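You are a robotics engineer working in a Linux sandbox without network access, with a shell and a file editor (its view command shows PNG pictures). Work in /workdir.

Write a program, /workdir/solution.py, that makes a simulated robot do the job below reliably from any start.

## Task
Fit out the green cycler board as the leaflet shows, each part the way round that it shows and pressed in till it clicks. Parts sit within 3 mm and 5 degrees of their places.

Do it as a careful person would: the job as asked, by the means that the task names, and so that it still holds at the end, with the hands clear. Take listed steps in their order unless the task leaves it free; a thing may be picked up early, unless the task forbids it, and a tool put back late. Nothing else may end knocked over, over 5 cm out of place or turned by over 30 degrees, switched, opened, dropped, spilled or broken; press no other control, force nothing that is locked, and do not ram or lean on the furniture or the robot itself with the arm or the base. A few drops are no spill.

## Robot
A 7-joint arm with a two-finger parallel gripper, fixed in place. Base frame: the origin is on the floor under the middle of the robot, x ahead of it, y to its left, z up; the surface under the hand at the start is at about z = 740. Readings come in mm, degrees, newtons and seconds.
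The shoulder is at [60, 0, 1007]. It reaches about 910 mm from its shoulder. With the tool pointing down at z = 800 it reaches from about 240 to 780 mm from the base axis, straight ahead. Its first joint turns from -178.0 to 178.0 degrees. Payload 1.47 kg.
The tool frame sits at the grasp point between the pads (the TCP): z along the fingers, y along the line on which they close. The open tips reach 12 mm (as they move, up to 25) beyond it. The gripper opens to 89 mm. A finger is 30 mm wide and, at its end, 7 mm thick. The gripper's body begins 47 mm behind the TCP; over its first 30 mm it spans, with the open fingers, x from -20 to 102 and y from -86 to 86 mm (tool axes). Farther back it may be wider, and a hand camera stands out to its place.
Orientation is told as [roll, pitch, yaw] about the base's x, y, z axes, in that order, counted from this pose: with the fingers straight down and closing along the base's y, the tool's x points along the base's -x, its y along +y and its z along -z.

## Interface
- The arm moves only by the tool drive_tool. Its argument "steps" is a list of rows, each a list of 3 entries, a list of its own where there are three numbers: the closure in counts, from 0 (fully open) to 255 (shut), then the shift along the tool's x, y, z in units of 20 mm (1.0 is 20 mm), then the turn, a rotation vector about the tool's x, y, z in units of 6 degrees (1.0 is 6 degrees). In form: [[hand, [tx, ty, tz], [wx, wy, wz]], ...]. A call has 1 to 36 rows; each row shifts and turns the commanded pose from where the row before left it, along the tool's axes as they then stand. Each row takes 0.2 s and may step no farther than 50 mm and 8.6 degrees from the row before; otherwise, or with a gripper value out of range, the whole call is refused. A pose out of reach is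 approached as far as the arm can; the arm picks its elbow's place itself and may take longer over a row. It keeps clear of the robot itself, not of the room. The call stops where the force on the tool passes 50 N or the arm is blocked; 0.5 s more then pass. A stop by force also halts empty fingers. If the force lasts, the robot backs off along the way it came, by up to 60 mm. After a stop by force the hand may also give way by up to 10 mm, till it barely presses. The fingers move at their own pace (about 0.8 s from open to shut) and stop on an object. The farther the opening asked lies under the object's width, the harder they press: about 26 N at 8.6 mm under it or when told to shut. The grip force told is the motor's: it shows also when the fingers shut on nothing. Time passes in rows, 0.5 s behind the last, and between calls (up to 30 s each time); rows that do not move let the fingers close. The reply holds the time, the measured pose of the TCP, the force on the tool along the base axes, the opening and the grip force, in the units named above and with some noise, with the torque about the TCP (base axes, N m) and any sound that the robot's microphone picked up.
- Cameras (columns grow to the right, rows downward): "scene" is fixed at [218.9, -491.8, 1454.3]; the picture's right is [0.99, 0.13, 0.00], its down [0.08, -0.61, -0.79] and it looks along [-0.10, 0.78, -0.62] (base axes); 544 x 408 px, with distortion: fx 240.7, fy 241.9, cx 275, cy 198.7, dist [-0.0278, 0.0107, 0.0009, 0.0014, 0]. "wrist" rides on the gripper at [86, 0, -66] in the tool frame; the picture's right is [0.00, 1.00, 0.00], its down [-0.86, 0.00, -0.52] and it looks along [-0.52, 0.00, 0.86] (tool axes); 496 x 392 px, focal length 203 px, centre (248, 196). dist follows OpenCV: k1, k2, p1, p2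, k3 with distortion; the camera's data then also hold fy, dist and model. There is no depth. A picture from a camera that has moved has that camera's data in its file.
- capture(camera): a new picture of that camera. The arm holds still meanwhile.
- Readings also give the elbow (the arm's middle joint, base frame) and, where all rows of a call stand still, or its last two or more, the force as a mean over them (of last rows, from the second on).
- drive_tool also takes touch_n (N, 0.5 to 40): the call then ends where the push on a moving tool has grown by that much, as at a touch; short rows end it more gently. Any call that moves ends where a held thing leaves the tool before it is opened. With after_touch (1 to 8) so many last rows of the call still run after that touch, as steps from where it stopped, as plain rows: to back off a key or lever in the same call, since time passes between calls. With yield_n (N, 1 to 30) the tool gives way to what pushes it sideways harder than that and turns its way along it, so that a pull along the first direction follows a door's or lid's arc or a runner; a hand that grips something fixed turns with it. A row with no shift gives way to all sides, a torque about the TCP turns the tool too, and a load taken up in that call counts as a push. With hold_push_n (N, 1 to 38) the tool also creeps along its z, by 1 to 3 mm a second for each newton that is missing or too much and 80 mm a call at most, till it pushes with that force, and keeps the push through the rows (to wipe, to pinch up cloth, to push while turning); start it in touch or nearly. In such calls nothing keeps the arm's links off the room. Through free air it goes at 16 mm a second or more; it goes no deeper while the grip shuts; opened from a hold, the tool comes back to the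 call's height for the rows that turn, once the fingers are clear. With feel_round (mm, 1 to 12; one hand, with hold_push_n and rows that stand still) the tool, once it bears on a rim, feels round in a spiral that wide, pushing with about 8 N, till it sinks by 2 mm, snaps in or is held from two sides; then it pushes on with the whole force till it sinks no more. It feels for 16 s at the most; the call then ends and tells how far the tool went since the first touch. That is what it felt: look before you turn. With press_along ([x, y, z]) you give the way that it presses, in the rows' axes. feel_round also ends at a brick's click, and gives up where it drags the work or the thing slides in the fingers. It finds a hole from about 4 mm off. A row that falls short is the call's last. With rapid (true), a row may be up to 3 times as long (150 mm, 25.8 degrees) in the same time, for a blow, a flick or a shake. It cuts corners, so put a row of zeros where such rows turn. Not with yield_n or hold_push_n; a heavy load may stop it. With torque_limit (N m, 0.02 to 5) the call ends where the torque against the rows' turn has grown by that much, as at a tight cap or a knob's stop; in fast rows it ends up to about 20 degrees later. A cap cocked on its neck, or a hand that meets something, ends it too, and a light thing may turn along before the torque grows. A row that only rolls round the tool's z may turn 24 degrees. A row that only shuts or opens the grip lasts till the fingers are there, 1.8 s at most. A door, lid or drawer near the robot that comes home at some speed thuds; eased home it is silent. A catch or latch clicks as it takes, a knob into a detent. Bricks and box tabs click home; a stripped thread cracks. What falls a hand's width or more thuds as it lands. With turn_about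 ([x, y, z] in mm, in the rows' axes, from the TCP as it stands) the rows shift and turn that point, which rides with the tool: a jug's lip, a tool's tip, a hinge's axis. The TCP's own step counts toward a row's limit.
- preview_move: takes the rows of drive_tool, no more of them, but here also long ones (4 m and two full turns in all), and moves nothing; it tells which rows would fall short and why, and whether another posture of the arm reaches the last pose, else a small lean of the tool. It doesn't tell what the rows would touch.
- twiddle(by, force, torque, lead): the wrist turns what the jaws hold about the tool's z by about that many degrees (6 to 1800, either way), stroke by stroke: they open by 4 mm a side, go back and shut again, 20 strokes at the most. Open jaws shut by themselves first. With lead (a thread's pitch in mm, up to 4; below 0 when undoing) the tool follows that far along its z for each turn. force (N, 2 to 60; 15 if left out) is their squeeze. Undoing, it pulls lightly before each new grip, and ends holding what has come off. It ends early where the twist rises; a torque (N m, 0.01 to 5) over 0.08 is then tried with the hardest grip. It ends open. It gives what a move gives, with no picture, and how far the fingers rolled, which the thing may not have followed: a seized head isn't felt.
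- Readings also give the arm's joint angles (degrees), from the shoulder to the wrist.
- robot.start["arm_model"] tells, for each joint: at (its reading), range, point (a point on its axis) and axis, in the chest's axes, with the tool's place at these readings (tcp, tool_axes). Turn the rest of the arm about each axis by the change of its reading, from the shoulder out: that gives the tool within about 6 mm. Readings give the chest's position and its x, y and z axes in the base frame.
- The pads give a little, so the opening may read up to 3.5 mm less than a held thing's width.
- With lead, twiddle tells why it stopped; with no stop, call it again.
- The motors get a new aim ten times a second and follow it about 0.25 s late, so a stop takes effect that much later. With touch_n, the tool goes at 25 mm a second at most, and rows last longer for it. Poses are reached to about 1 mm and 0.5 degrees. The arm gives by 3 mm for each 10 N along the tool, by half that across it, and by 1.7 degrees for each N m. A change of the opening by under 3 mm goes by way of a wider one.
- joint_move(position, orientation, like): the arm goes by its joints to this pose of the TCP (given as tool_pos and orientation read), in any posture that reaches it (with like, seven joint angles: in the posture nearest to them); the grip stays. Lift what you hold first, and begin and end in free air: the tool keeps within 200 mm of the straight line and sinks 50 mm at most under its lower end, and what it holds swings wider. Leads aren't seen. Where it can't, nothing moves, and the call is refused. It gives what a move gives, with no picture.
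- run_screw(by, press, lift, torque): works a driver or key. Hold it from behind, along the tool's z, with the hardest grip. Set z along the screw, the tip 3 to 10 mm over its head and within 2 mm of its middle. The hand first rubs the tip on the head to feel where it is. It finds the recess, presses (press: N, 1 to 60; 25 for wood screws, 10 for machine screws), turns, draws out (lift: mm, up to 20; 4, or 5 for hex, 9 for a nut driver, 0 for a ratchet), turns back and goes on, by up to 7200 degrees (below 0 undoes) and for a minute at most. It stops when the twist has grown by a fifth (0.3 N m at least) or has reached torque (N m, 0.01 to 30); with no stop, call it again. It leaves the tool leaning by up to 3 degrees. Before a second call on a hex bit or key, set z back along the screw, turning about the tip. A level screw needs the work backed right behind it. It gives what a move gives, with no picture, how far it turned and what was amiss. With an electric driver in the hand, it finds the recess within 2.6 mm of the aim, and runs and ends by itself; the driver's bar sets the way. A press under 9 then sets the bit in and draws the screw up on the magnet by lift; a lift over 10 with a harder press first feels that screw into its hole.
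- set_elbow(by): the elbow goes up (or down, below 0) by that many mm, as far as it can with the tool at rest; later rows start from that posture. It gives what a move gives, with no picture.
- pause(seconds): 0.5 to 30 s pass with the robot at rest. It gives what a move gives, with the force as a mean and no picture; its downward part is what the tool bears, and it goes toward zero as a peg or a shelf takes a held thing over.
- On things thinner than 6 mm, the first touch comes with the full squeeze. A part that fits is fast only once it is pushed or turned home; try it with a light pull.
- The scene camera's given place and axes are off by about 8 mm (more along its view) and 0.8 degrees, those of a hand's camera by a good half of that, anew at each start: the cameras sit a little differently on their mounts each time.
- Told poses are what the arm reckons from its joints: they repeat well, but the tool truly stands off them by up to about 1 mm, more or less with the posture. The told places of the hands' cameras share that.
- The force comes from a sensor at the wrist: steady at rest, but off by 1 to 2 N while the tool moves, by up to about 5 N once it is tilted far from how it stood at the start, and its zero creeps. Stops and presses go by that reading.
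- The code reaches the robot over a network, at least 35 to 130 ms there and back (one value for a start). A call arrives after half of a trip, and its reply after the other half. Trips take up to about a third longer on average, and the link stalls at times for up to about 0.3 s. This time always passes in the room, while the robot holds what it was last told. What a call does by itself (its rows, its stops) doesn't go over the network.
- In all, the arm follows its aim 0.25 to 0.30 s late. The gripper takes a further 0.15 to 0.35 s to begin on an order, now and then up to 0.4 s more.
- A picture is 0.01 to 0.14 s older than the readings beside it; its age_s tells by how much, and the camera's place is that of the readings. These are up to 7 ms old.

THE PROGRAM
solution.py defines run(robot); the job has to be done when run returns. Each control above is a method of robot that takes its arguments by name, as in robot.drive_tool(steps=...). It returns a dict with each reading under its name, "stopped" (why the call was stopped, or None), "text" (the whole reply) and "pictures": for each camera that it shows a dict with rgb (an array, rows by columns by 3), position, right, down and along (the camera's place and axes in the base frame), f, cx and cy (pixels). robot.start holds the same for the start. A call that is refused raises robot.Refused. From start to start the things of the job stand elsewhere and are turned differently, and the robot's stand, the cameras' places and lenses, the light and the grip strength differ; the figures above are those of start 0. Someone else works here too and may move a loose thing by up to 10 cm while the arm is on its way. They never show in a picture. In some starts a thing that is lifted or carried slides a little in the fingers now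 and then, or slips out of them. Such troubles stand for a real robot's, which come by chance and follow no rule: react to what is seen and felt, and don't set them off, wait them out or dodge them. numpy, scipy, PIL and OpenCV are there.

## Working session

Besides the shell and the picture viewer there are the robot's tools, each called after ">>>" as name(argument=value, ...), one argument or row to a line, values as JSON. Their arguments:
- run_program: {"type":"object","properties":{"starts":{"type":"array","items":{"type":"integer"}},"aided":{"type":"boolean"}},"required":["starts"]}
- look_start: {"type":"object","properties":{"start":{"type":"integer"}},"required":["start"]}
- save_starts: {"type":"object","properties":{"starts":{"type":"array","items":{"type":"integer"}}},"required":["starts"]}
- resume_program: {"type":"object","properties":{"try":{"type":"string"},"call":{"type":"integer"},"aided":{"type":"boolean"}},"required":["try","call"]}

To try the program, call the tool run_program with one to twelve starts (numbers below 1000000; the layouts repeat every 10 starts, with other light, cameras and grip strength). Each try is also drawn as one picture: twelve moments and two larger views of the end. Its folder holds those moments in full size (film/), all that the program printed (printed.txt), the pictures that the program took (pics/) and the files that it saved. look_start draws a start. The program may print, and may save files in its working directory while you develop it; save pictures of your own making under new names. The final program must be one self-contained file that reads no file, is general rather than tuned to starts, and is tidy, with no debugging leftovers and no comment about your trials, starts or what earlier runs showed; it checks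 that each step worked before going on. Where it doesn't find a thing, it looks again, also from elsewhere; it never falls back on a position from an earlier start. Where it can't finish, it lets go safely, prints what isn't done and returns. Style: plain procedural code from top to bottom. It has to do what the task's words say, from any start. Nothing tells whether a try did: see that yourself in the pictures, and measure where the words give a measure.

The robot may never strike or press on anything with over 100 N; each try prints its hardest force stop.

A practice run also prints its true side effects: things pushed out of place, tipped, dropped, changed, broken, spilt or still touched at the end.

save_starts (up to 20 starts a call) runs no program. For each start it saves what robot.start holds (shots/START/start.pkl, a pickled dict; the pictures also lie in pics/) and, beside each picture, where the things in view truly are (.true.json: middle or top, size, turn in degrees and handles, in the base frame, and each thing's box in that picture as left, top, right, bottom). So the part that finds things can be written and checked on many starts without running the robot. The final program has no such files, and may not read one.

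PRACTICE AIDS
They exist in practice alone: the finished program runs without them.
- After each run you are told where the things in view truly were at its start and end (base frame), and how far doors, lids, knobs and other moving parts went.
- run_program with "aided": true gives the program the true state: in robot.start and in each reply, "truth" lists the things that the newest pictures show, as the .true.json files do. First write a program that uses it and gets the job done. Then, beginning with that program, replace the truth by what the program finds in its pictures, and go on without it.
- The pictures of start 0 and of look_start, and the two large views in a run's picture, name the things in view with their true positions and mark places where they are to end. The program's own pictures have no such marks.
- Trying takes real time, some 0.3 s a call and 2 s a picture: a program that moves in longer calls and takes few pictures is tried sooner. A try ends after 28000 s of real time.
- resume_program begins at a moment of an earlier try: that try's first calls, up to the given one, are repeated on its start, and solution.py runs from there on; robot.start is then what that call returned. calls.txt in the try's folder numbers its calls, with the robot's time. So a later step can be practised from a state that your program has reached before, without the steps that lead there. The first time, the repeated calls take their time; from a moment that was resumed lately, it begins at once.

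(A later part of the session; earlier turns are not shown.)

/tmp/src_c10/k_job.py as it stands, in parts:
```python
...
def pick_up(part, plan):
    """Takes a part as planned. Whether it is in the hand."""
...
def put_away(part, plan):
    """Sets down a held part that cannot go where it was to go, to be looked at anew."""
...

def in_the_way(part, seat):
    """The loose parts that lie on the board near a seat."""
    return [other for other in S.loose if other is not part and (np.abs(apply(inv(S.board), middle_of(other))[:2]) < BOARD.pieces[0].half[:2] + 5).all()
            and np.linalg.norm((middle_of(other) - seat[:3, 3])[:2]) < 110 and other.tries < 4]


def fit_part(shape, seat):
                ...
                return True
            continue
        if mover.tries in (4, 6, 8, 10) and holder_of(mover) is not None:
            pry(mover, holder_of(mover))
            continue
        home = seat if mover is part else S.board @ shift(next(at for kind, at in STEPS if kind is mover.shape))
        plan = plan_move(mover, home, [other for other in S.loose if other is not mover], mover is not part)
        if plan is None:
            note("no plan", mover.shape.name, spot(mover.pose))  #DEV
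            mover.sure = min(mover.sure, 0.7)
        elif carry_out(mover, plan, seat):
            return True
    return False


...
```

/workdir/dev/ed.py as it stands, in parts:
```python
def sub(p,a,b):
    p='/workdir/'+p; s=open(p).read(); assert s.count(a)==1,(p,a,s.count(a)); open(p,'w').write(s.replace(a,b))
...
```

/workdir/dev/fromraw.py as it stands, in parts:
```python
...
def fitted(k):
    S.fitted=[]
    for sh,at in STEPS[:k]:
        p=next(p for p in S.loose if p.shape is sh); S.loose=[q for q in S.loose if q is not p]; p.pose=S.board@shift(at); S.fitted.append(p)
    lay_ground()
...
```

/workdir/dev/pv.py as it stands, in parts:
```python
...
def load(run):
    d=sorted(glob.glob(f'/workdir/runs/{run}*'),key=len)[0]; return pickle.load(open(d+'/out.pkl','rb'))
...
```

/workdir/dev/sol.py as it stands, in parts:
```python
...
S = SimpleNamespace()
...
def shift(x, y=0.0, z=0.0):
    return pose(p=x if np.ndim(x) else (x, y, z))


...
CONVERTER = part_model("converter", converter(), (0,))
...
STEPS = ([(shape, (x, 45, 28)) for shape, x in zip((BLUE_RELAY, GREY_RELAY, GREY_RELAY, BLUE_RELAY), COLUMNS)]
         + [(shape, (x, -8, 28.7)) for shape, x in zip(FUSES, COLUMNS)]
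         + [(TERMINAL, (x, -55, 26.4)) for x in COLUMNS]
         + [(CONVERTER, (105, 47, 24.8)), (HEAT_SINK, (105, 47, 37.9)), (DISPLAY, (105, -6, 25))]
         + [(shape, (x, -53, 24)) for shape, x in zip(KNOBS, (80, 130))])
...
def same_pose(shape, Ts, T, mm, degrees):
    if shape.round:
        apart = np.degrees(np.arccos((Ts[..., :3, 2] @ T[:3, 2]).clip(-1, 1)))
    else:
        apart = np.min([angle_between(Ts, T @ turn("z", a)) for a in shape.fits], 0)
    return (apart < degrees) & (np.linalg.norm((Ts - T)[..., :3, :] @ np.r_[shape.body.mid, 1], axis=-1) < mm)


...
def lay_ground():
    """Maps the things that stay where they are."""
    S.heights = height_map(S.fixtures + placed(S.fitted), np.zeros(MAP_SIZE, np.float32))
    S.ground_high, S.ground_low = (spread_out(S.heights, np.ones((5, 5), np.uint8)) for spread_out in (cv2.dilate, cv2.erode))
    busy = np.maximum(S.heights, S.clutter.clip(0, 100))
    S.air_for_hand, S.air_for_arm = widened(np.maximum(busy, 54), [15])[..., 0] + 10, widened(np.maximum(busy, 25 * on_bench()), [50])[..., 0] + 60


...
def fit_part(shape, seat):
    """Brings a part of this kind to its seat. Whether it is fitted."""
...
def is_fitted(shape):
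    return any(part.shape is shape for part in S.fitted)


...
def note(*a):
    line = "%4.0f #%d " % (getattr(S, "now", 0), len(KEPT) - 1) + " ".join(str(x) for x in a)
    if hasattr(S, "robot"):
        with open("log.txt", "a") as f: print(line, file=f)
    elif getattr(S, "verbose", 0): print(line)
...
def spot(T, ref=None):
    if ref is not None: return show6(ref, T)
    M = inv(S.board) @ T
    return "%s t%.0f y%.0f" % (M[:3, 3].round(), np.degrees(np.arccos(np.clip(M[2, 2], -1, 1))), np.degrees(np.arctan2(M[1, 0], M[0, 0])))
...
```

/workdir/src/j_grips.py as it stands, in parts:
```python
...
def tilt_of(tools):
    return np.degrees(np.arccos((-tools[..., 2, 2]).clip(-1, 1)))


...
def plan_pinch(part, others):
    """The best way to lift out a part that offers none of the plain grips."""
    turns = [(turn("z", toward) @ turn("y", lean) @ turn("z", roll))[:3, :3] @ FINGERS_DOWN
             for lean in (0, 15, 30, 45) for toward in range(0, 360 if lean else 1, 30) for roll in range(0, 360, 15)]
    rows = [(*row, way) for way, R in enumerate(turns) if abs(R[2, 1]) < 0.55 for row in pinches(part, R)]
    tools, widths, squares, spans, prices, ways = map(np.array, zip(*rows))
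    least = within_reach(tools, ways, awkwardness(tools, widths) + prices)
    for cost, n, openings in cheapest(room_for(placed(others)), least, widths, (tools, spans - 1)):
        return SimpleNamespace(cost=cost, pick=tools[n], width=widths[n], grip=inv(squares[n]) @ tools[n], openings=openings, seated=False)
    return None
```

```bash
cd /workdir; cat src/i_look.py src/d_parts.py; cat dev/exp_res.py dev/dbg_tail.py; cat dev/exp_stuck.py dev/exp_conv.py
```

```text
# ---------------------------------------------------------------- looking

SURVEY = ((130, -140, 160), (280, -140, 30), (380, -90, 180), (380, 70, 60), (290, 190, 90), (280, 170, 200), (200, 0, -60), (-30, -140, 0),
          (-200, -140, 120), (-200, 20, 0), (-290, 190, 70), (-310, 190, -60), (-410, 90, 180), (-400, -60, 60), (-360, -140, 200))
SLIDE = 4.0


def on_board(x, y, z=0.0):
    return apply(S.board, (x, y, z))


def slanted(bearing, degrees):
    """A direction that is this far off straight down, toward a bearing in the board's frame."""
    return (S.board @ turn("z", bearing) @ turn("y", -degrees))[:3, :3] @ -UP


def viewpoints(target, way, distance, room, floor):
    """Poses of the hand, with their postures, from which the camera looks at a target along about this way; best first."""
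    bearing = np.degrees(np.arctan2(target[1], target[0]))
    tools, costs = [], []
    for lean in (0, 15, 30, 45):
        for roll in range(0, 360, 15):
            R = (turn("z", bearing) @ turn("y", -lean) @ turn("z", roll))[:3, :3] @ FINGERS_DOWN
            for slant in (8, 20, 32):
                sight = R @ (-np.sin(np.radians(slant)), 0, np.cos(np.radians(slant)))
                tool = pose(R, target - distance * sight - R @ CAMERA_IN_TOOL)
                tools.append(shift(0, 0, max(0, S.board[2, 3] + floor - tool[2, 3])) @ tool)
                sight = unit(target - apply(tools[-1], CAMERA_IN_TOOL))
                costs.append(np.degrees(np.arccos(min(sight @ way, 1))) / 10 + lean / 30 + abs(slant - 26) / 30 + (tools[-1] - tool)[2, 3] / 30)
    tools = np.array(tools)
    costs = costs + 3 * crowding(room, shift(0, 0, -12) @ tools, OPENINGS[-1], 10)
    order = np.argsort(costs)
    for chunk in np.array_split(order[np.isfinite(costs[order])], 8):
        if len(chunk):
            joints, good = postures(tools[chunk])
            yield from zip(tools[chunk][good], joints[good])


def look_at(target, way, distance, floor):
    """A view of a place, taken with the tool at least this high over the bench; None if the arm finds no way to take one."""
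    room = room_for(placed(S.loose))
    aim_opening(OPENINGS[-1])
    for tool, joints in itertools.islice(viewpoints(target, way, distance, room, floor), 6):
        if travel(tool, joints):
            return photograph()
    return None


def looks_at(target, ways, distance, floor):
    return [stage(view) for view in (look_at(target, slanted(*way), distance, floor) for way in ways) if view is not None]


def survey(turned):
    """Views of the whole bench round the board."""
    return [view for x, y, bearing in SURVEY for view in looks_at(on_board(x, y, 10), [(bearing + turned, 20)], 215, 130)]


def furnish(board, holders):
    S.board, S.holders = board, holders
    S.fixtures = [(BOARD, board)] + [(shape, board @ place) for shape, place in BACKDROP] + [(HOLDER, T) for T in holders]
    lay_ground()


def find_board(start):
    """Finds the board, and the hand camera's true place by looking at the board from several sides. Gives those views."""
    scene = start["pictures"]["scene"]
    views = [view_of(start["pictures"]["wrist"]),
             SimpleNamespace(rgb=scene["rgb"], f=scene["f"], centre=np.array([scene["cx"], scene["cy"]]) - 0.5, cam=camera_pose(scene),
                             lens=scene.get("dist"), depth=np.full(scene["rgb"].shape[:2], 1e6, np.float32))]
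    for _ in range(3):
        furnish(search_board(views, BENCH_HEIGHT, S.tool[:2, 3], 460, 5)[0], [])
        fresh = [look_at(on_board(0, -5, 22), slanted(*way), 190, 90) for way in ((90, 5), (0, 38), (180, 38), (-90, 30), (70, 35))]
        fits = [(view, *board_in_view(view, S.board)) for view in fresh if view is not None]
        good = [(view, board) for view, board, share in fits if share > 0.35]
        if len(good) >= 3:
            board, S.mount = calibrate(*zip(*good), BENCH_HEIGHT)
            furnish(board, [])
            return [stage(view) for view, _ in good]
        views += [view for view, _, _ in fits]
    return None


def rest_of(part):
    return [other for other in S.loose + S.fitted if other is not part]


def close_views(views, part):
    return views_round(views, part.shape, middle_of(part), part.shape.body.half.max() + 20, placed(rest_of(part)))


def lose(part):
    """Strikes a part off the lists, to be looked for round where it last was."""
    S.loose, S.fitted = ([other for other in parts if other is not part] for parts in (S.loose, S.fitted))
    S.traces.append(middle_of(part))
    note("lost", part.shape.name, spot(part.pose))  #DEV


def borne_out(part, view):
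    """How well a view bears out that a part is where it was; 0 if it shows too little of that place."""
    borne, shown = colour_fit(close_views([view], part), part.shape, part.pose[None], False)
    return borne[0] / shown[0] if shown[0] > 1.2 * np.prod(part.shape.body.half) ** (2 / 3) else 0


def gone(part, view):
    """Whether a view clearly shows something else where a part was."""
    return borne_out(part, view) < -0.35


def review(view):
    """Strikes off the loose parts that should be in plain sight in a view and are not."""
    for part in list(S.loose):
        pixel, depth = project(view, apply(inv(view.cam), middle_of(part)))
        if in_picture(view, pixel, depth, 60) and depth < 240 and gone(part, view):
            lose(part)


def look_again(wanted):
    """Looks for missing parts: round where they last were, then, if the wanted kind is not found there, all over the bench."""
    traces, S.traces = S.traces, []
    for trace in traces:
        if missing():
            x, y = np.clip(apply(inv(S.board), trace)[:2], *np.transpose(BENCH) + [[30], [-30]])
            views = looks_at(on_board(x, y, 10), [(20, 22), (160, 22), (-90, 15)], 230, 130)
            for view in views:
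                review(view)
            take_stock(views, np.clip([(x - 160, x + 160), (y - 160, y + 160)], *np.transpose(BENCH)[:, :, None]), 0.72)
    for turned in (90, 0):
        if not any(part.shape is wanted for part in S.loose):
            views = survey(turned) + looks_at(on_board(0, 0, 22), [(turned, 20), (turned + 180, 20)], 200, 110)
            for view in views:
                review(view)
            take_stock(views, BENCH, 0.55)
    S.traces = []


def refit(part, views):
    """Works a part's pose out anew from these views, whichever way up."""
    vars(part).update(vars(locate(views, part.shape, middle_of(part), placed(rest_of(part)), [part.pose])), views=views)
    note("refit", part.shape.name, len(views), spot(part.pose), "c%.2f e%.2f lead %.2f" % (part.colour, part.edges, part.lead))  #DEV


def examine(part):
    """Looks at a part from nearby, from more sides as long as its pose is in doubt. Whether it is the part that it was taken for."""
    first, views = np.degrees(np.arctan2(*(inv(S.board) @ part.pose)[1::-1, 2])) if abs(part.pose[2, 2]) < 0.8 else 20, []
    before = middle_of(part)
    for n, bearing in enumerate((180, 0, 90, 270)):
        if (part.sure > 0.78 and part.lead > 0.1 and n != 1) or (n == 3 and part.sure < 0.6):
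            break
        views += looks_at(middle_of(part), [(first + bearing, 40)], 145, 70)
        if views and gone(part, views[-1]):
            lose(part)
            return False
        refit(part, views + best_views(part.views, middle_of(part), 5 - len(views)) if n == 0 else best_views(views + part.views[n:], middle_of(part), 5))
    if part.sure < 0.6:
        S.mistakes += [(part.shape, before), (part.shape, middle_of(part))]
        lose(part)
    return part.sure >= 0.6


def stiffness(mm, degrees):
    """Weights that hold a fit to a pose by about this much, along and about each axis of a part."""
    return np.diag(np.r_[np.ones(3) / np.square(mm), np.ones(3) / np.radians(degrees) ** 2])


def track(part, view):
    """Fits a part's pose to one more view, close to where it was. Whether that view bears it out."""
    views = close_views([view], part)
    if not views or gone(part, view):
        return False
    fit = judge(views, part.shape, refine(views, part.shape, part.pose[None], [4, 3, 2, 2, 2], (part.pose, stiffness(0.6, 1.2))))
    note("track", np.r_[(fit.pose - part.pose)[:3, 3], angle_between(fit.pose, part.pose)].round(1), "c%.2f e%.2f" % (fit.colour, fit.edges))  #DEV
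    keep_fit(view, fit)  #DEV
    if fit.sure < 0.62:
        return False
    part.pose, part.views = fit.pose, [view] + part.views[:4]
    return True


def fit_in_hand(part, view, grip):
    """Sees how a held part sits between the pads, and gives the tool's pose in the part's frame. As one view tells little along its line of
    sight, it gives two, the likelier first: as taken, and slid a little toward the fingertips. For a part that has slid far it gives a rough one."""
    shape, due, axes = part.shape, view.tool @ inv(grip), np.kron(np.eye(2), grip[:3, :3])
    part.pose = due
    views, (x, y, z), middle = close_views([view], part), view.tool[:3, :3].T, shift(middle_of(part))

    def fit_near(T, starts, mm, degrees):
        return judge(views, shape, refine(views, shape, np.array(starts), [3, 3, 2, 2, 2], (T, axes @ stiffness(mm, degrees) @ axes.T)))

    out = shift(SLIDE * z) @ due
    held = fit_near(due, [due], (0.25, 0.7, 0.25), (0.3, 1, 0.3))
    slid = fit_near(out, [shift(a * x) @ out for a in (-4, -1, 2, 5)], (2, 0.7, 0.2), (0.3, 1.2, 0.3))
    Ts = np.array([shift(a * x + b * z) @ middle @ turn(y, c) @ inv(middle) @ due for a in (-6, 0, 6) for b in (0, 5, 10) for c in (-30, -15, 0, 15, 30)])
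    Ts = climb(views, shape, best_of(views, shape, Ts, 10, True), [2, 1.5, 1], np.array([np.r_[x, 0, 0, 0], np.r_[z, 0, 0, 0], np.r_[0, 0, 0, y]]))
    far = fit_near(out, Ts, (10, 0.7, 10), (0.3, 30, 0.3))
    aside = np.linalg.norm(np.cross(middle_of(slid) - middle[:3, 3], unit(middle[:3, 3] - view.cam[:3, 3])))
    fit = slid if aside > 1.4 and slid.edges + slid.colour / 3 > held.edges + held.colour / 3 + 0.05 else held
    fit = far if far.colour > max(held.colour, slid.colour) + 0.7 else fit
    note("in hand", *["%s c%.2f e%.2f" % (((middle_of(f) - middle[:3, 3]) @ view.tool[:3, :3]).round(1), f.colour, f.edges) for f in (held, slid, far)], "%.1f" % aside, "%.0f" % angle_between(fit.pose, due), "far" if fit is far else "slid" if fit is slid else "")  #DEV
    keep_fit(view, fit)  #DEV
    keep_due(view, due)  #DEV
    part.pose, S.load = fit.pose, inv(view.tool) @ fit.pose
    return [inv(one.pose) @ view.tool for one in ([far] if fit is far else [slid, held] if fit is slid else [held, slid])]


def board_here(view):
    """The board's pose as this view has it."""
    near = cut(view, None, None, placed(S.loose + S.fitted))
    return refine([near], BOARD, S.board[None], [3, 2, 2], (S.board, stiffness((1, 1, 0.2), (0.02, 0.02, 0.05))))[0]


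# ---------------------------------------------------------------- the parts

def relay(paint):
    return [box(0, 0, 26.7, 26.7, 0, 25.8, paint), box(0, -10.5, 22.4, 3.4, 25.8, 25.8, "white"), box(0, 3.5, 19, 3.5, 25.8, 25.8, "dark print"),
            box(8, -3, 1.2, 6.5, -10, 0, "brass"), box(-8, -3, 1.2, 6.5, -10, 0, "brass"), box(0, 9, 6.5, 1.2, -10, 0, "brass")]


def fuse(paint):
    return ([box(0, 0, 28.8, 8.8, 0, 20.9, paint)] + [box(0, y, 14, 0, 8, 18, "light print") for y in (-4.4, 4.4)]
            + [box(x, 0, 8, 1.6, -11, 0, "steel") for x in (-8.4, 8.4)])


def terminal_block():
    return ([box(0, 0, 21.7, 16.7, 0, 17.8, "orange"), box(0, 0, 18, 7, -8, 0, "orange")]
            + [box(x, -8.35, 6, 0, 5, 13, "black") for x in (-5, 5)] + [disc(x, 3, 5.6, 17.8, 17.8, "steel") for x in (-5, 5)])


def converter():
    return ([box(0, 0, 57.8, 35.8, 0, 13, "steel"), box(0, -17.9, 52, 0, 1.5, 11, "red"), box(0, -8.7, 27, 5.5, 13, 13, "dark print")]
            + [box(x, 0, 4.3, 4.3, 13, 13, "black") for x in (-20, 20)] + [box(x, y, 2, 2, -7, 0, "brass") for x, y in ((-22, 0), (22, 8), (22, -8))])


def heat_sink():
    return ([box(0, 0, 56, 34, 0, 16, "navy")] + [box(x, 0, 3.6, 3.6, -7, 0, "navy") for x in (-20, 20)]
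            + [box(4.95 * (k + 0.5), 0, 1.6, 6, 16, 16, "navy") for k in range(-5, 5)]
            + [box(4.95 * (k + 0.5), 0, 1.6, 32, 16, 16, "light print") for k in range(-5, 5)])


def display():
    return [box(0, 0, 55.8, 25.8, 0, 14, "black"), box(0, 3.1, 48, 15.6, 14, 14, "screen"), box(0, -9.3, 48, 4.5, 14, 14, "white"),
            box(0, 0, 32, 2.5, -7, 0, "brass")]


def knob(paint):
    return [disc(0, 0, 19.8, 0, 17, paint), disc(0, 0, 6, 0, 0, "black")]


def marks_of(pieces, skin):
    """For each paint that stands out on a face: that paint, its skin samples, and the plain ones next to them."""
    paints, marks = np.array([b.paint if is_mark(b) else "" for b in pieces])[skin[:, 8].astype(int)], []
    for paint, face in sorted(set(zip(paints, skin[:, 7]))):
        mark = (paints == paint) & (skin[:, 7] == face)
        if paint not in ("", pieces[0].paint):
            near = np.linalg.norm(skin[:, None, :3] - skin[mark, :3], axis=2).min(1) < 4
            marks.append((paint, mark, near & (paints == "") & (skin[:, 7] == face)))
    return marks


def part_model(name, pieces, fits):
    """fits: the turns about its axis, in degrees, that leave a part looking the same."""
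    body, low = pieces[0], min(b.mid[2] - b.half[2] for b in pieces)
    shape = model(pieces, name=name, fits=fits, body=body, paint=body.paint, pins=-low, height=2 * body.half[2], round=body.kind == "round")
    shape.entry = 11 if shape.round else shape.pins
    shape.skins = [skin_samples(pieces, step) for step in (np.sqrt(np.prod(body.half) ** (2 / 3) / 9), 1.7)]
    shape.marks = marks_of(pieces, shape.skins[1])
    edges = edge_samples(shape.solids, 6)
    shape.rim = np.float32(edges[edges[:, 12] == 0, :3])
    return shape


BLUE_RELAY, GREY_RELAY = (part_model(f"{name} relay", relay(paint), (0,)) for name, paint in (("blue", "sky"), ("grey", "grey")))
FUSES = [part_model(f"{paint} fuse", fuse(paint), (0, 180)) for paint in ("red", "yellow", "blue", "green")]
TERMINAL = part_model("terminal block", terminal_block(), (0,))
CONVERTER = part_model("converter", converter(), (0,))
HEAT_SINK = part_model("heat sink", heat_sink(), (0, 180))
DISPLAY = part_model("display", display(), (0,))
KNOBS = [part_model(f"{paint} knob", knob(paint), tuple(range(0, 360, 30))) for paint in ("red", "white")]

KINDS = [BLUE_RELAY, TERMINAL, HEAT_SINK, KNOBS[0], *FUSES, DISPLAY, GREY_RELAY, CONVERTER, KNOBS[1]]

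# The leaflet's steps in their order: each part with its place on the board.
STEPS = ([(shape, (x, 45, 28)) for shape, x in zip((BLUE_RELAY, GREY_RELAY, GREY_RELAY, BLUE_RELAY), COLUMNS)]
         + [(shape, (x, -8, 28.7)) for shape, x in zip(FUSES, COLUMNS)]
         + [(TERMINAL, (x, -55, 26.4)) for x in COLUMNS]
         + [(CONVERTER, (105, 47, 24.8)), (HEAT_SINK, (105, 47, 37.9)), (DISPLAY, (105, -6, 25))]
         + [(shape, (x, -53, 24)) for shape, x in zip(KNOBS, (80, 130))])

HOLDER = model([box(0, 0, 160, 240, 0, 17, "foam")], 4)
HOLDER_EDGE = HOLDER.corners.max(0)

# What stands fixed round the board, in the board's frame: the leaflet, the wall, the row of instruments and the poster behind them.
BACKDROP = [(model([box(0, 75, 422, 153, 0, 320, None)], 99), shift(0, 108.5, 1) @ turn("x", -33)),
            (model([box(0, 50, 1300, 100, 0, 480, None)], 99), shift(0, 301)),
            (model([box(-130, 50, 260, 100, 0, 110, None)], 99), shift(-421, 66)),
            (model([box(-130, 38, 260, 76, 0, 400, None)], 99), shift(-421, 226))]
BENCH = ((-492, 396), (-190, 298))
BENCH_HEIGHT = 740
def now(robot):
    r=robot.capture(camera="wrist"); e=[e for e in r.get("truth") or [] if "conv" in e["name"]][0]
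    d=(np.array(e["centre"])-(781,95,760))@B
    return shift(e["centre"][0],e["centre"][1],757)@turn("z",e["yaw"]), "%d/%d z%d y%d t%d"%(*d.round(),e["yaw"]+131,e["tilt"]), e
def wide(P,x,z,a,w): 
    return max([P@shift(x,0,z)@pose(FINGERS_DOWN)@turn("y",s*a)@shift(0,0,-fingertip(w)) for s in (1,-1)],key=lambda T:T[:2,2]@T[:2,3])
def long(P,x,z,w,a=0):
    return max([P@shift(x,0,z)@turn("z",s)@pose(FINGERS_DOWN)@turn("y",b)@shift(0,0,-fingertip(w)) for b in (a,-a) for s in (90,-90)],key=lambda T:T[:2,2]@T[:2,3]-0.1*T[:2,0]@T[:2,3])
def run2(robot):
    global T0
    st=robot.start
    if "arm_model" not in st: st.update({k:v for k,v in pickle.load(open("/workdir/shots/1/start.pkl","rb")).items() if k in("arm_model","chest axes","chest position")})
    setup_exp(robot); n=which(); out=[]; W=round(S.opening); aim_opening(W); T=S.tool; C[0]=T; P=None
    def look(tag):
        nonlocal P
        P,s,e=now(robot); out.append(tag+s); return e
    def stroke(w,rate,rise,T):
        set_opening(w); C[0]=T; go(shift(0,0,rise)@T,rate); e=look(""); set_opening(w+5); C[0]=S.tool; return e
    def lift():
        aim_opening(W); go(shift(0,0,20)@S.tool); go(shift(0,0,20)@T); go(T); drive(still(3)); f0,t0=S.force,S.torque; set_opening(0); free=True
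        for h in (16,28):
            if free: move(shift(0,0,h)@T,stride=4); drive(still(6)); free=S.opening>33 and f0[2]-S.force[2]<2.2 and np.linalg.norm(S.torque-t0)<0.2
        look("FREE " if free else "lift "); return free
    look("start "); rel=inv(P)@T
    exec(open("/tmp/variant.py").read(),{**globals(),**locals(),"getP":lambda:P})
    T=P@rel; lift()
    _print(" | ".join(out), "hits", len(HITS))
def run(robot):
    try: run2(robot)
    except SystemExit: pass


# ---- dev only
import pickle, time
np.set_printoptions(precision=1, suppress=True, linewidth=200)
KEPT, FITS, T0, LOG = [], [], time.process_time(), []
def note(*a):
    line = "%4.0f #%d " % (getattr(S, "now", 0), len(KEPT) - 1) + " ".join(str(x) for x in a)
    if hasattr(S, "robot"):
        with open("log.txt", "a") as f: print(line, file=f)
    elif getattr(S, "verbose", 0): print(line)
def show6(A, B): return offset(A, B) * [1, 1, 1, 57.3, 57.3, 57.3]
def spot(T, ref=None):
    if ref is not None: return show6(ref, T)
    M = inv(S.board) @ T
    return "%s t%.0f y%.0f" % (M[:3, 3].round(), np.degrees(np.arccos(np.clip(M[2, 2], -1, 1))), np.degrees(np.arctan2(M[1, 0], M[0, 0])))
def keep(view):
    view.n = len(KEPT)
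    KEPT.append(dict(rgb=view.rgb, f=view.f, centre=view.centre, told=view.told, tool=view.tool, opening=view.opening,
                     loose=[(p.shape.name, p.pose) for p in S.loose], fitted=[(p.shape.name, p.pose) for p in S.fitted]))
def keep_fit(view, fit): FITS.append((view.n, fit.shape.name, fit.pose))
def keep_due(view, due):
    if view.n < len(KEPT): KEPT[view.n]["due"] = due
def finish():
    pickle.dump(dict(views=KEPT, fits=FITS, board=S.board, mount=S.mount, holders=[T for _, T in S.fixtures[5:]], clutter=S.clutter, rests=getattr(S, "rests", [])), open("out.pkl", "wb"))
    note("end; cpu %.0f" % (time.process_time() - T0), "fitted", len(S.fitted))
def photograph():
    drive(still(1)); r = S.robot.capture(camera="wrist"); v = view_of(r["pictures"]["wrist"]); KEPT[-1]["truth"] = r.get("truth"); return v
_take, _run = take_reading, run
class Abort(BaseException): pass
HITS = []
def take_reading(reply):
    S.now = reply.get("t", 0)
    _take(reply)
    if "passed its limit" in str(reply["stopped"]) or "blocked" in str(reply["stopped"]): HITS.append(1)
    S.calls = getattr(S, "calls", 0) + 1
    if S.calls > 2400 or len(HITS) >= MAX_HITS or S.now > MAX_TIME or len(KEPT) > MAX_PICS:
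        try: view_of(S.robot.capture(camera="wrist")["pictures"]["wrist"])
        except Exception: pass
        raise Abort("hits %d t %.0f pics %d" % (len(HITS), S.now, len(KEPT)))
    return reply
MAX_HITS, MAX_TIME, MAX_PICS = 10, 3400, 280
def run(robot):
    try: _run(robot)
    except Abort as e:
        note("ABORT", e); print("ABORT", e); finish()
    except Exception:
        import traceback; note(traceback.format_exc()); finish(); raise
def setup_exp(robot):
    global B, C, T0, rest, pic, go, truth
    vars(S).update(robot=robot, arm=read_arm(robot.start), bias=np.zeros(3), pictures=0, closure=0, latched=0, jolts=0, mount=np.eye(4), loose=[], fitted=[], held=None)
    _take(robot.start)
    B=turn("z",-45)[:3,:3]; C=[None]; T0=np.eye(4)
    def rest(tag,t=0.6):
        r = take_reading(robot.pause(seconds=t)); print(tag, ((S.tool[:3,3]-T0[:3,3])@B).round(1), "F",(S.force@B).round(1), "M",np.array2string(np.array(r["ft_torque"])@B,precision=2), S.opening, r.get("heard") or "")
    def pic(n,names=("conv","knob")):
        r=robot.capture(camera="wrist"); cv2.imwrite(f"p{n}.png", r["pictures"]["wrist"]["rgb"][:,:,::-1])
        print("   truth",[(e["name"][:5],e["centre"],e.get("yaw"),e.get("tilt")) for e in r.get("truth") or [] if any(k in e["name"] for k in names)])
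    def go(T,st=4,**o):
        k=S.tool; S.tool=C[0] if C[0] is not None else k; rows=rows_through([T],st); S.tool=k; r=drive(rows+still(1),**o); C[0]=T
        if r["stopped"]: C[0]=S.tool
        pass
def approach(T,opening):
    aim_opening(opening); H=shift(0,0,70)@T
    hi=shift(0,0,230)@T; hi[:2,3]*=0.8
    for G in (hi,H):
        q,ok=postures(G[None]); swing(G,q[0])
    move(shift(0,0,25)@T); settle(shift(0,0,25)@T); C[0]=shift(0,0,25)@T
def which():
    import os
    for n in range(99):
        try: os.mkdir(f"/tmp/explock/{n}"); return n
        except FileExistsError: pass
_print=print
def print(*a,file=None):
    with open("exp.txt","a") as f: _print(*a,file=f)

_photo = photograph
def photograph():
    v = _photo(); t = KEPT[-1].get("truth") or []
    s = [(e["name"][:6], e["centre"], e.get("yaw"), e.get("tilt")) for e in t if "conv" in e["name"]]
    if len(KEPT) > 21 and s != getattr(S, "last", None) and s and s[0][1][0] > 720: note("   truth", s)
    S.last = s
    return v
_print = print
def print(*a, file=None):
    if file: _print(*a, file=file)
def fit_out():
    one = np.linalg.norm(S.board[:2, 3] - (492, 270)) < 6
    for shape, at in STEPS[12:14] if one else STEPS[:4]:
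        note("==== step", shape.name); ok = fit_part(shape, S.board @ shift(at)); note("result", ok)
        if not ok: return
```

```bash
cd /workdir; python - <<'E'
import sys; sys.path.insert(0,'dev')
from ed import *
sub('src/j_grips.py','''    tools, widths, squares, spans, prices, ways = map(np.array, zip(*rows))
''','''    if not rows:
        return None
    tools, widths, squares, spans, prices, ways = map(np.array, zip(*rows))
''')
sub('src/k_job.py','''def in_the_way(part, seat):''','''def lift_out(part):
    """Pinches a part that offers none of the plain grips, and sets it down in the open."""
    plan = plan_pinch(part, [other for other in S.loose if other is not part])
    note("pinch", part.shape.name, spot(part.pose), None if plan is None else "%.1f w%.0f tilt %.0f" % (plan.cost, plan.width, tilt_of(plan.pick)))  #DEV
    if plan is None:
        part.sure = min(part.sure, 0.7)
    elif pick_up(part, plan):
        put_away(part, plan)


def in_the_way(part, seat):''')
sub('src/k_job.py','''            note("no plan", mover.shape.name, spot(mover.pose))  #DEV
            mover.sure = min(mover.sure, 0.7)
''','''            lift_out(mover)
''')
E
cat dev/ed.py; cat dev/dbg.sh dev/final.sh dev/build.sh; ls shots | head -50; cat src/g_find.py; sed -n 316,324p runs/061_start91/calls.txt | cut -c1-200;  sed -n 630,642p runs/061_start93/calls.txt | cut -c1-200
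```

```text
def sub(p,a,b):
    p='/workdir/'+p; s=open(p).read(); assert s.count(a)==1,(p,a,s.count(a)); open(p,'w').write(s.replace(a,b))
def between(p,a,b,new):
    p='/workdir/'+p; s=open(p).read(); i=s.index(a); j=s.index(b,i) if b else len(s); open(p,'w').write(s[:i]+new+s[j:])
#!/bin/bash
cd /workdir; dev/build.sh; cp dev/sol.py solution.py; python -c "import ast;ast.parse(open('solution.py').read())"; python -m pyflakes solution.py 2>/dev/null
#!/bin/bash
cd /workdir; cat src/*.py | grep -v '#DEV$' > solution.py; python -c "import solution"; wc -l solution.py
#!/bin/bash
cd /workdir; cat src/*.py dev/dbg_tail.py > dev/sol.py
0
1
10
11
12
13
14
15
16
17
18
19
2
3
4
5
6
7
8
9


# ---------------------------------------------------------------- finding things

CUBE_TURNS = np.array([pose(R) for R in Rotation.create_group("O").as_matrix()])
RESTING = np.array([turn("z", yaw) @ T for T in CUBE_TURNS for yaw in range(0, 90, 10)])
ANY_TURNS = np.array([pose(R) for R in Rotation.random(400, 0).as_matrix()])


def brightness(paint):
    return np.log(np.add(PAINTS[paint][:3], 8)).mean()


def best_views(views, middle, count):
    """The few views that show a place from nearest and from the most different sides."""
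    worth, ways = [], [unit(view.cam[:3, 3] - middle) for view in views]
    for view in views:
        pixel, depth = project(view, apply(inv(view.cam), corners_of(middle + 5 * UP, (8, 8, 3))))
        seen = in_picture(view, pixel, depth) & (nearest(view.depth, pixel) > depth - 8)
        worth.append(seen.mean() ** 2 / np.linalg.norm(view.cam[:3, 3] - middle) ** 1.5)
    chosen = []
    while len(chosen) < count and max(worth, default=0) > 1e-5:
        chosen.append(int(np.argmax(worth)))
        worth = [w * (n != chosen[-1]) * min(1, 0.4 + np.linalg.norm(way - ways[chosen[-1]])) for n, (w, way) in enumerate(zip(worth, ways))]
    return [views[n] for n in chosen]


def views_round(views, shape, middle, reach, others):
    """The pieces of these views round a place, each with its evidence for the paint of every piece of a part."""
    pieces = [piece for piece in (cut(view, middle, reach, others) for view in views) if piece is not None]
    for piece in pieces:
        found = {paint: evidence(piece, paint) for paint in {b.paint for b in shape.pieces} - set(PRINTS)}
        plain = found[shape.paint].clip(0)
        piece.evidence = np.dstack([plain if b.paint in PRINTS else np.maximum(found[b.paint], plain / 2) if is_mark(b) else found[b.paint]
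                                    for b in shape.pieces])
    return pieces


def colour_fit(views, shape, Ts, fine):
    """For each pose: the area of the part's skin that the colours and marks bear out, less the area that they speak against,
    and the area that should show."""
    skin = np.float32(shape.skins[fine])
    piece, borne, shown = skin[:, 8].astype(int), np.zeros(len(Ts)), np.zeros(len(Ts))
    pins = np.array([n > 0 and not is_mark(b) for n, b in enumerate(shape.pieces)])[piece]
    for view in views:
        M = inv(view.cam) @ Ts
        eye = np.float32(inv(M)[:, :3, 3])
        facing = (eye @ skin[:, 3:6].T - (skin[:, :3] * skin[:, 3:6]).sum(1)) / np.linalg.norm(eye, axis=1)[:, None]
        facing[:, pins] *= ~blocked(2 * skin[None, pins, :3] - eye[:, None], eye[:, None], shape.inner[0][:1], shape.inner[1][:1])
        pixel, depth = project(view, apply(np.float32(M), skin[:, :3]))
        rows, columns = view.depth.shape
        row, column = (pixel[..., 1] + 0.5).clip(0, rows - 1).astype(int), (pixel[..., 0] + 0.5).clip(0, columns - 1).astype(int)
        area = facing.clip(0) * skin[:, 6] * in_picture(view, pixel, depth, 0) * (view.depth[row, column] > depth - 3)
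        borne += (area * view.evidence[row, column, piece]).sum(1)
        shown += (area * (view.expected[row, column] != BLANK)).sum(1)
        for paint, mark, plain in shape.marks if fine else ():
            due = PRINTS[paint] if paint in PRINTS else 0.4 * (brightness(paint) - brightness(shape.paint))
            if abs(due) > 0.08:
                on, off = ((area[:, k] * view.light[row[:, k], column[:, k]]).sum(1) / (area[:, k].sum(1) + 1e-6) for k in (mark, plain))
                borne += 3 * area[:, mark].sum(1) * (((on - off) / due).clip(-0.3, 1) - 0.4)
    return borne, shown


def unsupported(shape, Ts):
    """By how much a part at each pose would float in the air, or reach into the bench and what stands on it."""
    floats = -depths_in(S.ground_high, Ts, shape.rim)
    sinks = np.maximum(depths_in(S.ground_low, Ts, shape.rim[shape.rim[:, 2] >= 0]), S.board[2, 3] - apply(Ts, shape.corners)[..., 2].min(1))
    return (floats - 1.5).clip(0, 10) + (sinks - 1.5).clip(0)


def merit(views, shape, Ts, fine):
    """How well each pose agrees with the views, for a part that rests on something unless the views show it in the hand."""
    total = colour_fit(views, shape, Ts, fine)[0]
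    if not S.held:
        total -= 1.0 * len(views) * np.prod(shape.body.half) ** (1 / 3) * unsupported(shape, Ts)
    if fine:
        found, count = edge_support(views, shape, Ts)
        total += 8 * (found - 0.35 * count)
    return total


def climb(views, shape, Ts, sizes, free=np.eye(6)):
    """Tries random steps of these sizes (mm) from each pose, and keeps the best. free's rows are the shifts and turns that may be made."""
    rng = np.random.default_rng(1)
    for size in sizes:
        steps = rng.normal(size=(len(Ts), 12, len(free))) @ free * size * np.repeat([1, 1.2 / shape.body.half.max()], 3)
        steps[:, 0], steps[:, 1:5, 3:], steps[:, 5:9, :3] = 0, 0, 0
        middles = nudged(np.eye(4), np.repeat(np.hstack([Ts[:, :3] @ np.r_[shape.body.mid, 1], 0 * Ts[:, 0, :3]]), 12, 0))
        tried = nudged(middles, steps.reshape(-1, 6)) @ inv(middles) @ np.repeat(Ts, 12, 0)
        Ts = tried[merit(views, shape, tried, False).reshape(-1, 12).argmax(1) + 12 * np.arange(len(Ts))]
    return Ts


def set_down(shape, Ts):
    """These poses raised or lowered until the part rests on something."""
    Ts = Ts.copy()
    Ts[:, 2, 3] += depths_in(S.ground_low, Ts, shape.rim)
    return Ts


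def best_of(views, shape, Ts, count, fine):
    """The best few of these poses that differ from each other."""
    kept = np.zeros((0, 4, 4))
    for T in Ts[np.argsort(-merit(views, shape, Ts, fine))]:
        if len(kept) < count and not same_pose(shape, kept, T, 2, 12).any():
            kept = np.concatenate([kept, T[None]])
    return kept


def same_pose(shape, Ts, T, mm, degrees):
    if shape.round:
        apart = np.degrees(np.arccos((Ts[..., :3, 2] @ T[:3, 2]).clip(-1, 1)))
    else:
        apart = np.min([angle_between(Ts, T @ turn("z", a)) for a in shape.fits], 0)
    return (apart < degrees) & (np.linalg.norm((Ts - T)[..., :3, :] @ np.r_[shape.body.mid, 1], axis=-1) < mm)


def turned_over(shape, Ts):
    """These poses with the part's body left where it is, but its faces swapped in all ways that keep roughly its outline."""
    middle, half = shift(shape.body.mid), shape.body.half
    swaps = CUBE_TURNS[np.abs(np.log(np.abs(CUBE_TURNS[:, :3, :3]) @ half / half)).max(1) < 0.4]
    return (Ts[:, None] @ middle @ swaps @ inv(middle)).reshape(-1, 4, 4)


def judge(views, shape, Ts):
    """The best of these poses, with how well colours and edges bear it out (up to about 1), and its lead over the next."""
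    Ts = best_of(views, shape, Ts, 2, True)
    merits, (borne, shown), (found, count) = merit(views, shape, Ts, True), colour_fit(views, shape, Ts, True), edge_support(views, shape, Ts)
    least = 2 * np.prod(shape.body.half) ** (2 / 3) * max(len(views), 2) / 2
    colour, edges = borne[0] / max(shown[0], least), found[0] / max(count[0], 30)
    return SimpleNamespace(shape=shape, pose=Ts[0], colour=colour, edges=edges, sure=edges + min(colour, 0.6) / 2,
                           lead=(merits[0] - merits[-1]) / max(shown[0], least) if len(Ts) > 1 else 1.0)


def locate(views, shape, middle, others, seeds=()):
    """The pose of a part that lies about here, whichever way up."""
    views = views_round(views, shape, middle, shape.body.half.max() + 20, others)
    level, leaning = (shift(middle) @ turns @ shift(-shape.body.mid) for turns in (RESTING, ANY_TURNS))
    level = climb(views, shape, best_of(views, shape, set_down(shape, level), 16, False), [3, 2, 2, 1, 1], np.eye(6)[[0, 1, 5]])
    leaning = climb(views, shape, best_of(views, shape, np.concatenate([leaning, set_down(shape, leaning)]), 16, False), [3, 3, 2, 2])
    Ts = np.concatenate([best_of(views, shape, level, 5, False), climb(views, shape, best_of(views, shape, leaning, 6, False), [2, 1.5, 1, 1])])
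    Ts = np.array([*Ts, *refine(views, shape, Ts, [5, 4, 3, 3, 2, 2]), *seeds])
    for _ in range(2):
        Ts = best_of(views, shape, Ts, 3, True)
        Ts = best_of(views, shape, turned_over(shape, Ts), 10, True)
        Ts = np.concatenate([Ts, set_down(shape, Ts[:4]), climb(views, shape, Ts[:6], [1.5, 1, 0.7])])
        Ts = refine(views, shape, Ts, [4, 3, 3, 2, 2, 2])
    return judge(views, shape, Ts)


def grid_of(bounds, cell, heights):
    """Points in the base frame, by height, y and x of the board's frame."""
    z, y, x = np.meshgrid(heights, np.arange(*bounds[1], cell), np.arange(*bounds[0], cell), indexing="ij")
    return np.float32(apply(S.board, np.stack([x, y, z], -1)))


def spots(views, shapes, bounds, others):
    """For each kind of part: the places where the views agree on its colours, best first."""
    points = grid_of(bounds, 4, np.arange(3, 56, 4))
    total, count = np.zeros((len(shapes),) + points.shape[:-1], np.float32), np.zeros(points.shape[:-1], np.float32)
    for view in views:
        view = cut(view, None, None, others)
        pixel, depth = project(view, apply(np.float32(inv(view.cam)), points))
        seen = in_picture(view, pixel, depth) & (depth < 600)
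        seen[seen] = (nearest(view.depth, pixel[seen]) > depth[seen]) & (nearest(view.expected, pixel[seen]) != BLANK)
        count += seen
        for k, shape in enumerate(shapes):
            found = np.max([evidence(view, b.paint) * (1 if b.paint == shape.paint or b.paint == "screen" else 0.3)
                            for b in shape.pieces if b.paint not in PRINTS], 0)
            total[k][seen] += nearest(found, pixel[seen])
    for k, shape in enumerate(shapes):
        size = np.prod(shape.body.half) ** (1 / 3) / 4
        agreed = np.where(count > 1, total[k] / (count + 1), 0).clip(0) ** 2
        agreed = (ndimage.gaussian_filter(agreed, 0.55 * size, mode="constant") * np.linspace(1.1, 0.7, len(points))[:, None, None]
                  - 1.5 * ndimage.gaussian_filter(agreed.mean(0), 2.2 * size))
        peaks = np.argwhere((agreed == ndimage.maximum_filter(agreed, int(4 * size) | 1)) & (agreed > 0.03))
        yield sorted(((agreed[tuple(p)], points[tuple(p)].astype(float)) for p in peaks), key=lambda spot: -spot[0])


def find_holders(views):
    """The foam holders' poses."""
    points = grid_of(BENCH, 2, [17])[0]
    total, count = np.zeros(points.shape[:2]), np.zeros(points.shape[:2])
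    for view in views:
        found, seen = from_above(view, points, evidence(view, "foam"))
        total, count = total + found * seen, count + seen
    foam, holders = np.float32(total / (count + 1)), []
    x, y = np.meshgrid(*[np.arange(-160, 161, 2.0)] * 2)
    scores = []
    for yaw in range(0, 180, 3):
        u, v = np.abs(apply(turn("z", -yaw), np.dstack([x, y, 0 * x]))).transpose(2, 0, 1)[:2]
        pattern = np.float32((u < 80) & (v < 120)) * 2 - ((u < 90) & (v < 130))
        scores.append(cv2.filter2D(foam, -1, np.float32(pattern / np.abs(pattern).sum()), borderType=cv2.BORDER_CONSTANT))
    scores = np.array(scores)
    while scores.max() > 0.3:
        n, row, column = np.unravel_index(scores.argmax(), scores.shape)
        T = shift(points[row, column] - 17 * UP) @ pose(S.board[:3, :3]) @ turn("z", 3 * n)
        near = [cut(view, None, None, []) for view in views if np.linalg.norm((view.cam - T)[:2, 3]) < 330]
        holders.append(refine(near, HOLDER, T[None], [6, 6, 4, 3, 2, 2], (T, np.diag([0, 0, 1e4, 1e8, 1e8, 0])))[0])
        scores[:, np.linalg.norm(points - points[row, column], axis=2) < 170] = 0
    return holders


def middle_of(part):
    return apply(part.pose, part.shape.body.mid)


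def placed(parts, but=None):
    return [(part.shape, part.pose) for part in parts if part is not but]


def overlaps(part, others):
    """Whether a part's middle lies in one of these others, or theirs in it."""
    def inside(a, b):
        return (np.abs(apply(inv(b.pose), middle_of(a)) - b.shape.body.mid) < b.shape.body.half + 0.5 * a.shape.body.half.min()).all()

    return any(inside(part, other) or inside(other, part) for other in others)


def missing():
    """The kinds of part that have not all been found, with how many each lacks."""
    lacking = [(shape, sum(kind is shape for kind, _ in STEPS) - sum(part.shape is shape for part in S.loose + S.fitted)) for shape in KINDS]
    return [(shape, count) for shape, count in lacking if count > 0]


def take_stock(views, bounds, least):
    """Looks in these views for the parts that are missing, and enters those that are sure enough."""
    lacking, found, known = missing(), [], placed(S.loose + S.fitted)
    for (shape, count), places in zip(lacking, spots(views, [shape for shape, _ in lacking], bounds, known)):
        for _, middle in places[:count + 7]:
            good = [part for part in found if part.sure > 0.85]
            taken = [middle_of(part) for part in good] + [spot for kind, spot in S.mistakes if kind is shape]
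            if sum(part.shape is shape for part in good) < count and all(np.linalg.norm((middle - spot)[:2]) > 14 for spot in taken):
                near = best_views(views, middle, 5)
                if near:
                    found.append(locate(near, shape, middle, known + placed(good)))
                    found[-1].views, found[-1].tries = near, 0
    for part in sorted(found, key=lambda part: -part.sure):
        likely = part.sure > least and part.edges > 0.38 and middle_of(part)[2] < S.board[2, 3] + 80
        if likely and any(shape is part.shape for shape, _ in missing()) and not overlaps(part, S.loose + S.fitted):
            S.loose.append(part)


def map_clutter(views):
    """A height map of what else stands on the bench: the space through which the views do not see what is known to lie behind."""
    bounds = [(low, low + size) for low, size in zip(MAP_LOW, MAP_SIZE[::-1])]
    points = grid_of(bounds, 4, np.arange(3, 160, 5))
    hidden, count = np.zeros(points.shape[:-1], np.float32), np.zeros(points.shape[:-1], np.float32)
    for view in views:
        view = cut(view, None, None, placed(S.loose + S.fitted))
        telling = np.isin(view.expected, [PAINT_NUMBER[paint] for paint in ("bench", "foam", "board")])
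        due = LIKELY[view.expected, view.cells]
        strange = due < 0.1 * (ANY_PAINT[view.cells] - due) + ANY_COLOUR / 4
        for level, layer in enumerate(points):
            pixel, depth = project(view, apply(np.float32(inv(view.cam)), layer))
            seen = in_picture(view, pixel, depth) & (depth < 500)
            seen[seen] = nearest(telling, pixel[seen]) & (nearest(view.depth, pixel[seen]) > depth[seen])
            count[level] += seen
            hidden[level][seen] += nearest(strange, pixel[seen])
    filled = (hidden > 0.6 * count) & (count > 0)
    heights = np.float32(np.cumprod(ndimage.maximum_filter1d(filled, 3, 0), 0).sum(0) * 5.0 - 5).clip(0)
    heights = cv2.resize(heights, MAP_SIZE[::-1], interpolation=cv2.INTER_NEAREST)
    known = widened(height_map(placed(S.loose), S.heights), [6])[..., 0]
    heights[((known > 0) & (heights < known + 25)) | (cv2.erode(on_bench(), np.ones((21, 21), np.uint8)) == 0)] = 0
    return heights


def on_bench():
    x, y = np.meshgrid(np.arange(MAP_SIZE[1]) + MAP_LOW[0], np.arange(MAP_SIZE[0]) + MAP_LOW[1])
    return np.uint8((x < BENCH[0][1]) & (y > BENCH[1][0]))


def find_rests(views):
    """Places on the bench and the holders that are level and plain, so that a part can be set down there."""
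    level = (widened(np.maximum(S.heights, S.clutter), [24])[..., 0] + widened(-S.heights, [24])[..., 0] < 1) & (widened(1 - on_bench(), [45])[..., 0] == 0)
    rests = []
    for y in range(-140, 240, 12):
        for x in range(-360, 350, 12):
            cell = (y - MAP_LOW[1], x - MAP_LOW[0])
            if level[cell] and all(np.linalg.norm(on_board(x, y)[:2] - rest[:2]) > 35 for rest in rests):
                points = grid_of(((x - 20, x + 21), (y - 20, y + 21)), 1.5, [S.heights[cell]])[0]
                looks = [from_above(view, points, view.light) for view in best_views(views, on_board(x, y, S.heights[cell]), 2)]
                if looks and all(np.abs(light - cv2.blur(light, (9, 9))).max() < 0.14 for light, _ in looks):
                    rests.append(on_board(x, y, S.heights[cell]))
    return rests
316 509.2 s drive_tool
317 510.3 s drive_tool
318 512.3 s drive_tool
319 514.4 s joint_move
320 516.0 s drive_tool
321 516.1 s capture
322 519.4 s joint_move
323 522.4 s joint_move
324 523.2 s drive_tool
630 982.4 s drive_tool
631 985.7 s drive_tool
632 987.6 s drive_tool
633 988.6 s drive_tool
634 990.7 s drive_tool
635 992.5 s drive_tool
636 994.3 s joint_move
637 997.3 s drive_tool
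638 998.9 s drive_tool
639 999.0 s capture
640 1001.2 s drive_tool
641 1002.7 s joint_move
642 1003.9 s drive_tool
```

>>> save_starts(
  starts=[91,93],
)

```text
shots/91: start.pkl, pics/000_scene.true.json, pics/000_wrist.true.json
shots/93: start.pkl, pics/000_scene.true.json, pics/000_wrist.true.json
```

```bash
cd /workdir; cat > dev/exp_resume.py <<'E'

_run0, _fit_out = run, fit_out
_print = print
def print(*a, file=None):
    if file: _print(*a, file=file)
def run(robot):
    st = robot.start
    n = open("/tmp/resume_start").read().split()[0]
    st.update({k: v for k, v in pickle.load(open(f"/workdir/shots/{n}/start.pkl", "rb")).items() if k in ("arm_model", "chest axes", "chest position")})
    st["pictures"] = {c: robot.capture(camera=c)["pictures"][c] for c in ("scene", "wrist")}
    _run0(robot)
def fit_out():
    for part in list(S.loose):
        for shape, at in STEPS:
            if shape is part.shape and same_pose(shape, part.pose, S.board @ shift(at), 5, 10):
                S.loose = [p for p in S.loose if p is not part]; S.fitted.append(part); part.pose = S.board @ shift(at)
    want = [int(x) for x in open("/tmp/resume_start").read().split()[1:]]
    if want[0] > 13 and not is_fitted(CONVERTER):
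        S.fitted.append(SimpleNamespace(shape=CONVERTER, pose=S.board @ shift(STEPS[12][1])))
    S.latched = len(S.fitted); lay_ground()
    note("fitted", [p.shape.name for p in S.fitted], "loose", [p.shape.name for p in S.loose])
    for k in want:
        shape, at = STEPS[k]
        note("==== step", shape.name); ok = fit_part(shape, S.board @ shift(at)); note("result", ok)
E
dev/build.sh; cat dev/sol.py dev/exp_resume.py > solution.py; echo "91 5" > /tmp/resume_start
```

```text
(no output)
```

>>> resume_program(
  try="061_start91",
  call=321,
  aided=true,
)

```text
start 91: the program ran to its end; ended at 757 s after 143 calls; force stops 0; side effects: none; picture: runs/064_start91/film.png
truly, at the start (base frame, mm): blue relay middle [334.0, 633.0, 758.0], turned 33.0 degrees; red fuse middle [397.0, 209.0, 744.0], turned -90.0 degrees; terminal block middle [775.0, 19.0, 753.0], turned -172.0 degrees; grey relay middle [145.0, 472.0, 758.0], turned -175.0 degrees; yellow fuse middle [377.0, 254.0, 748.0], turned -26.0 degrees; terminal block middle [369.0, 157.0, 753.0], turned -145.0 degrees; grey relay middle [325.0, 197.0, 758.0], turned 172.0 degrees; blue fuse middle [377.0, 395.0, 748.0], turned -168.0 degrees; terminal block middle [431.0, 139.0, 753.0], turned -72.0 degrees; blue relay middle [279.0, 271.0, 758.0], turned 164.0 degrees; green fuse middle [384.0, 544.0, 744.0], turned -112.0 degrees; terminal block middle [493.0, 94.0, 753.0], turned -147.0 degrees; converter module middle [781.0, 95.0, 760.0], turned -131.0 degrees; display module middle [508.0, 16.0, 750.0], turned -59.0 degrees; red knob middle [698.0, -6.0, 765.0], turned -10.0 degrees; white knob middle [665.0, -25.0, 765.0], turned -27.0 degrees
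truly, at the end (base frame, mm): blue relay middle [436.0, 391.0, 776.0], turned -45.0 degrees; red fuse middle [399.0, 353.0, 774.0], turned 135.0 degrees; terminal block middle [775.0, 19.0, 753.0], turned -172.0 degrees; grey relay middle [507.0, 320.0, 776.0], turned -45.0 degrees; yellow fuse middle [434.0, 318.0, 774.0], turned -45.0 degrees; terminal block middle [369.0, 157.0, 753.0], turned -145.0 degrees; grey relay middle [472.0, 356.0, 776.0], turned -45.0 degrees; blue fuse middle [377.0, 395.0, 748.0], turned -168.0 degrees; terminal block middle [431.0, 139.0, 753.0], turned -72.0 degrees; blue relay middle [542.0, 285.0, 776.0], turned -45.0 degrees; green fuse middle [384.0, 544.0, 744.0], turned -112.0 degrees; terminal block middle [493.0, 94.0, 753.0], turned -147.0 degrees; converter module middle [781.0, 95.0, 760.0], turned -131.0 degrees; display module middle [508.0, 16.0, 750.0], turned -59.0 degrees; red knob middle [698.0, -6.0, 765.0], turned -10.0 degrees; white knob middle [665.0, -25.0, 765.0], turned -27.0 degrees
```

```bash
cd /workdir; cat runs/064_start91/log.txt | cut -c1-220
```

```text
 640 #20 stock 17 33 [-2.6 -0.5  2.8  0.4 -0.2  0.1]
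 640 #20 fitted ['grey relay', 'blue relay', 'blue relay', 'grey relay', 'red fuse'] loose ['blue fuse', 'red knob', 'green fuse', 'terminal block', 'terminal block', 'terminal block', 'yellow fuse', 'converter', 'termin
 640 #20 ==== step yellow fuse
 640 #20 plan yellow fuse 15.0 rest [-61.  25.  35.] t141 y-176 tilt 1.0 50.0 [39. 39.] carry 2.8 press 8.0
 672 #21 track [-0.1  0.2  0.1  0.1] c1.13 e0.86
 672 #21 refit yellow fuse 5 [-61.  25.  35.] t141 y-176 c0.84 e0.74 lead 0.42
 700 #22 in hand [-0.  -0.1  0.1] c0.96 e0.87 [-3.7 -0.1  3.9] c0.96 e0.52 [-1.  -0.1  0.8] c0.94 e0.87 0.3 0 
 704 #22    > stopped in row 6: F changed by as much as was asked None [-0.7  0.1  0.6] 29.1
 704 #22 set down [-0.3  0.7 -0.6] [-0.7  0.1  0.6]
 709 #23 track [-0.5 -0.  -0.1  0.2] c1.19 e0.85
 709 #23 plan yellow fuse 7.7 seat [-265.   -7.   21.] t90 y90 tilt 60.0 30.0 [39. 39.] carry 2.0 press 5.4
 719 #23 way 87 120  [ 1. -0. -1. -0.  0. -0. -0.]
 722 #24 track [-0.4  0.2 -0.   0.1] c0.95 e0.83
 740 #25 in hand [-0.   0.2 -0. ] c-1.62 e0.25 [1.3 0.3 4. ] c1.75 e0.82 [1.4 0.3 3.9] c1.75 e0.82 3.9 0 slid
 748 #25    > stopped in row 8: F changed by as much as was asked None [-1.1  0.7  0.2] 28.9
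 748 #25 touch [ 0.5  0.9  5.   0.2  0.1 -0.2] [-1.1  0.7  0.2] 0
 750 #25    > stopped in row 10: it sank and bears again, or is held from two sides snap [-0.3  1.  -0.2] 28.9
 750 #25 felt [-0.1  0.7 -0.3  0.9 -0.2 -0.2] [-0.3  1.  -0.2] 1
 756 #26 standing [   0.     0.     0.2 -180. ] c0.91 e0.93
 756 #26 result True
 757 #26 end; cpu 39 fitted 6
```

```bash
cd /workdir; cat >> dev/exp_resume.py <<'E'
_plan_move = plan_move
def plan_move(*a, **k):
    S.forced = getattr(S, "forced", 0) + 1
    return None if S.forced <= int(open("/tmp/resume_force").read()) else _plan_move(*a, **k)
E
echo 1 > /tmp/resume_force; cat dev/sol.py dev/exp_resume.py > solution.py
```

```text
(no output)
```

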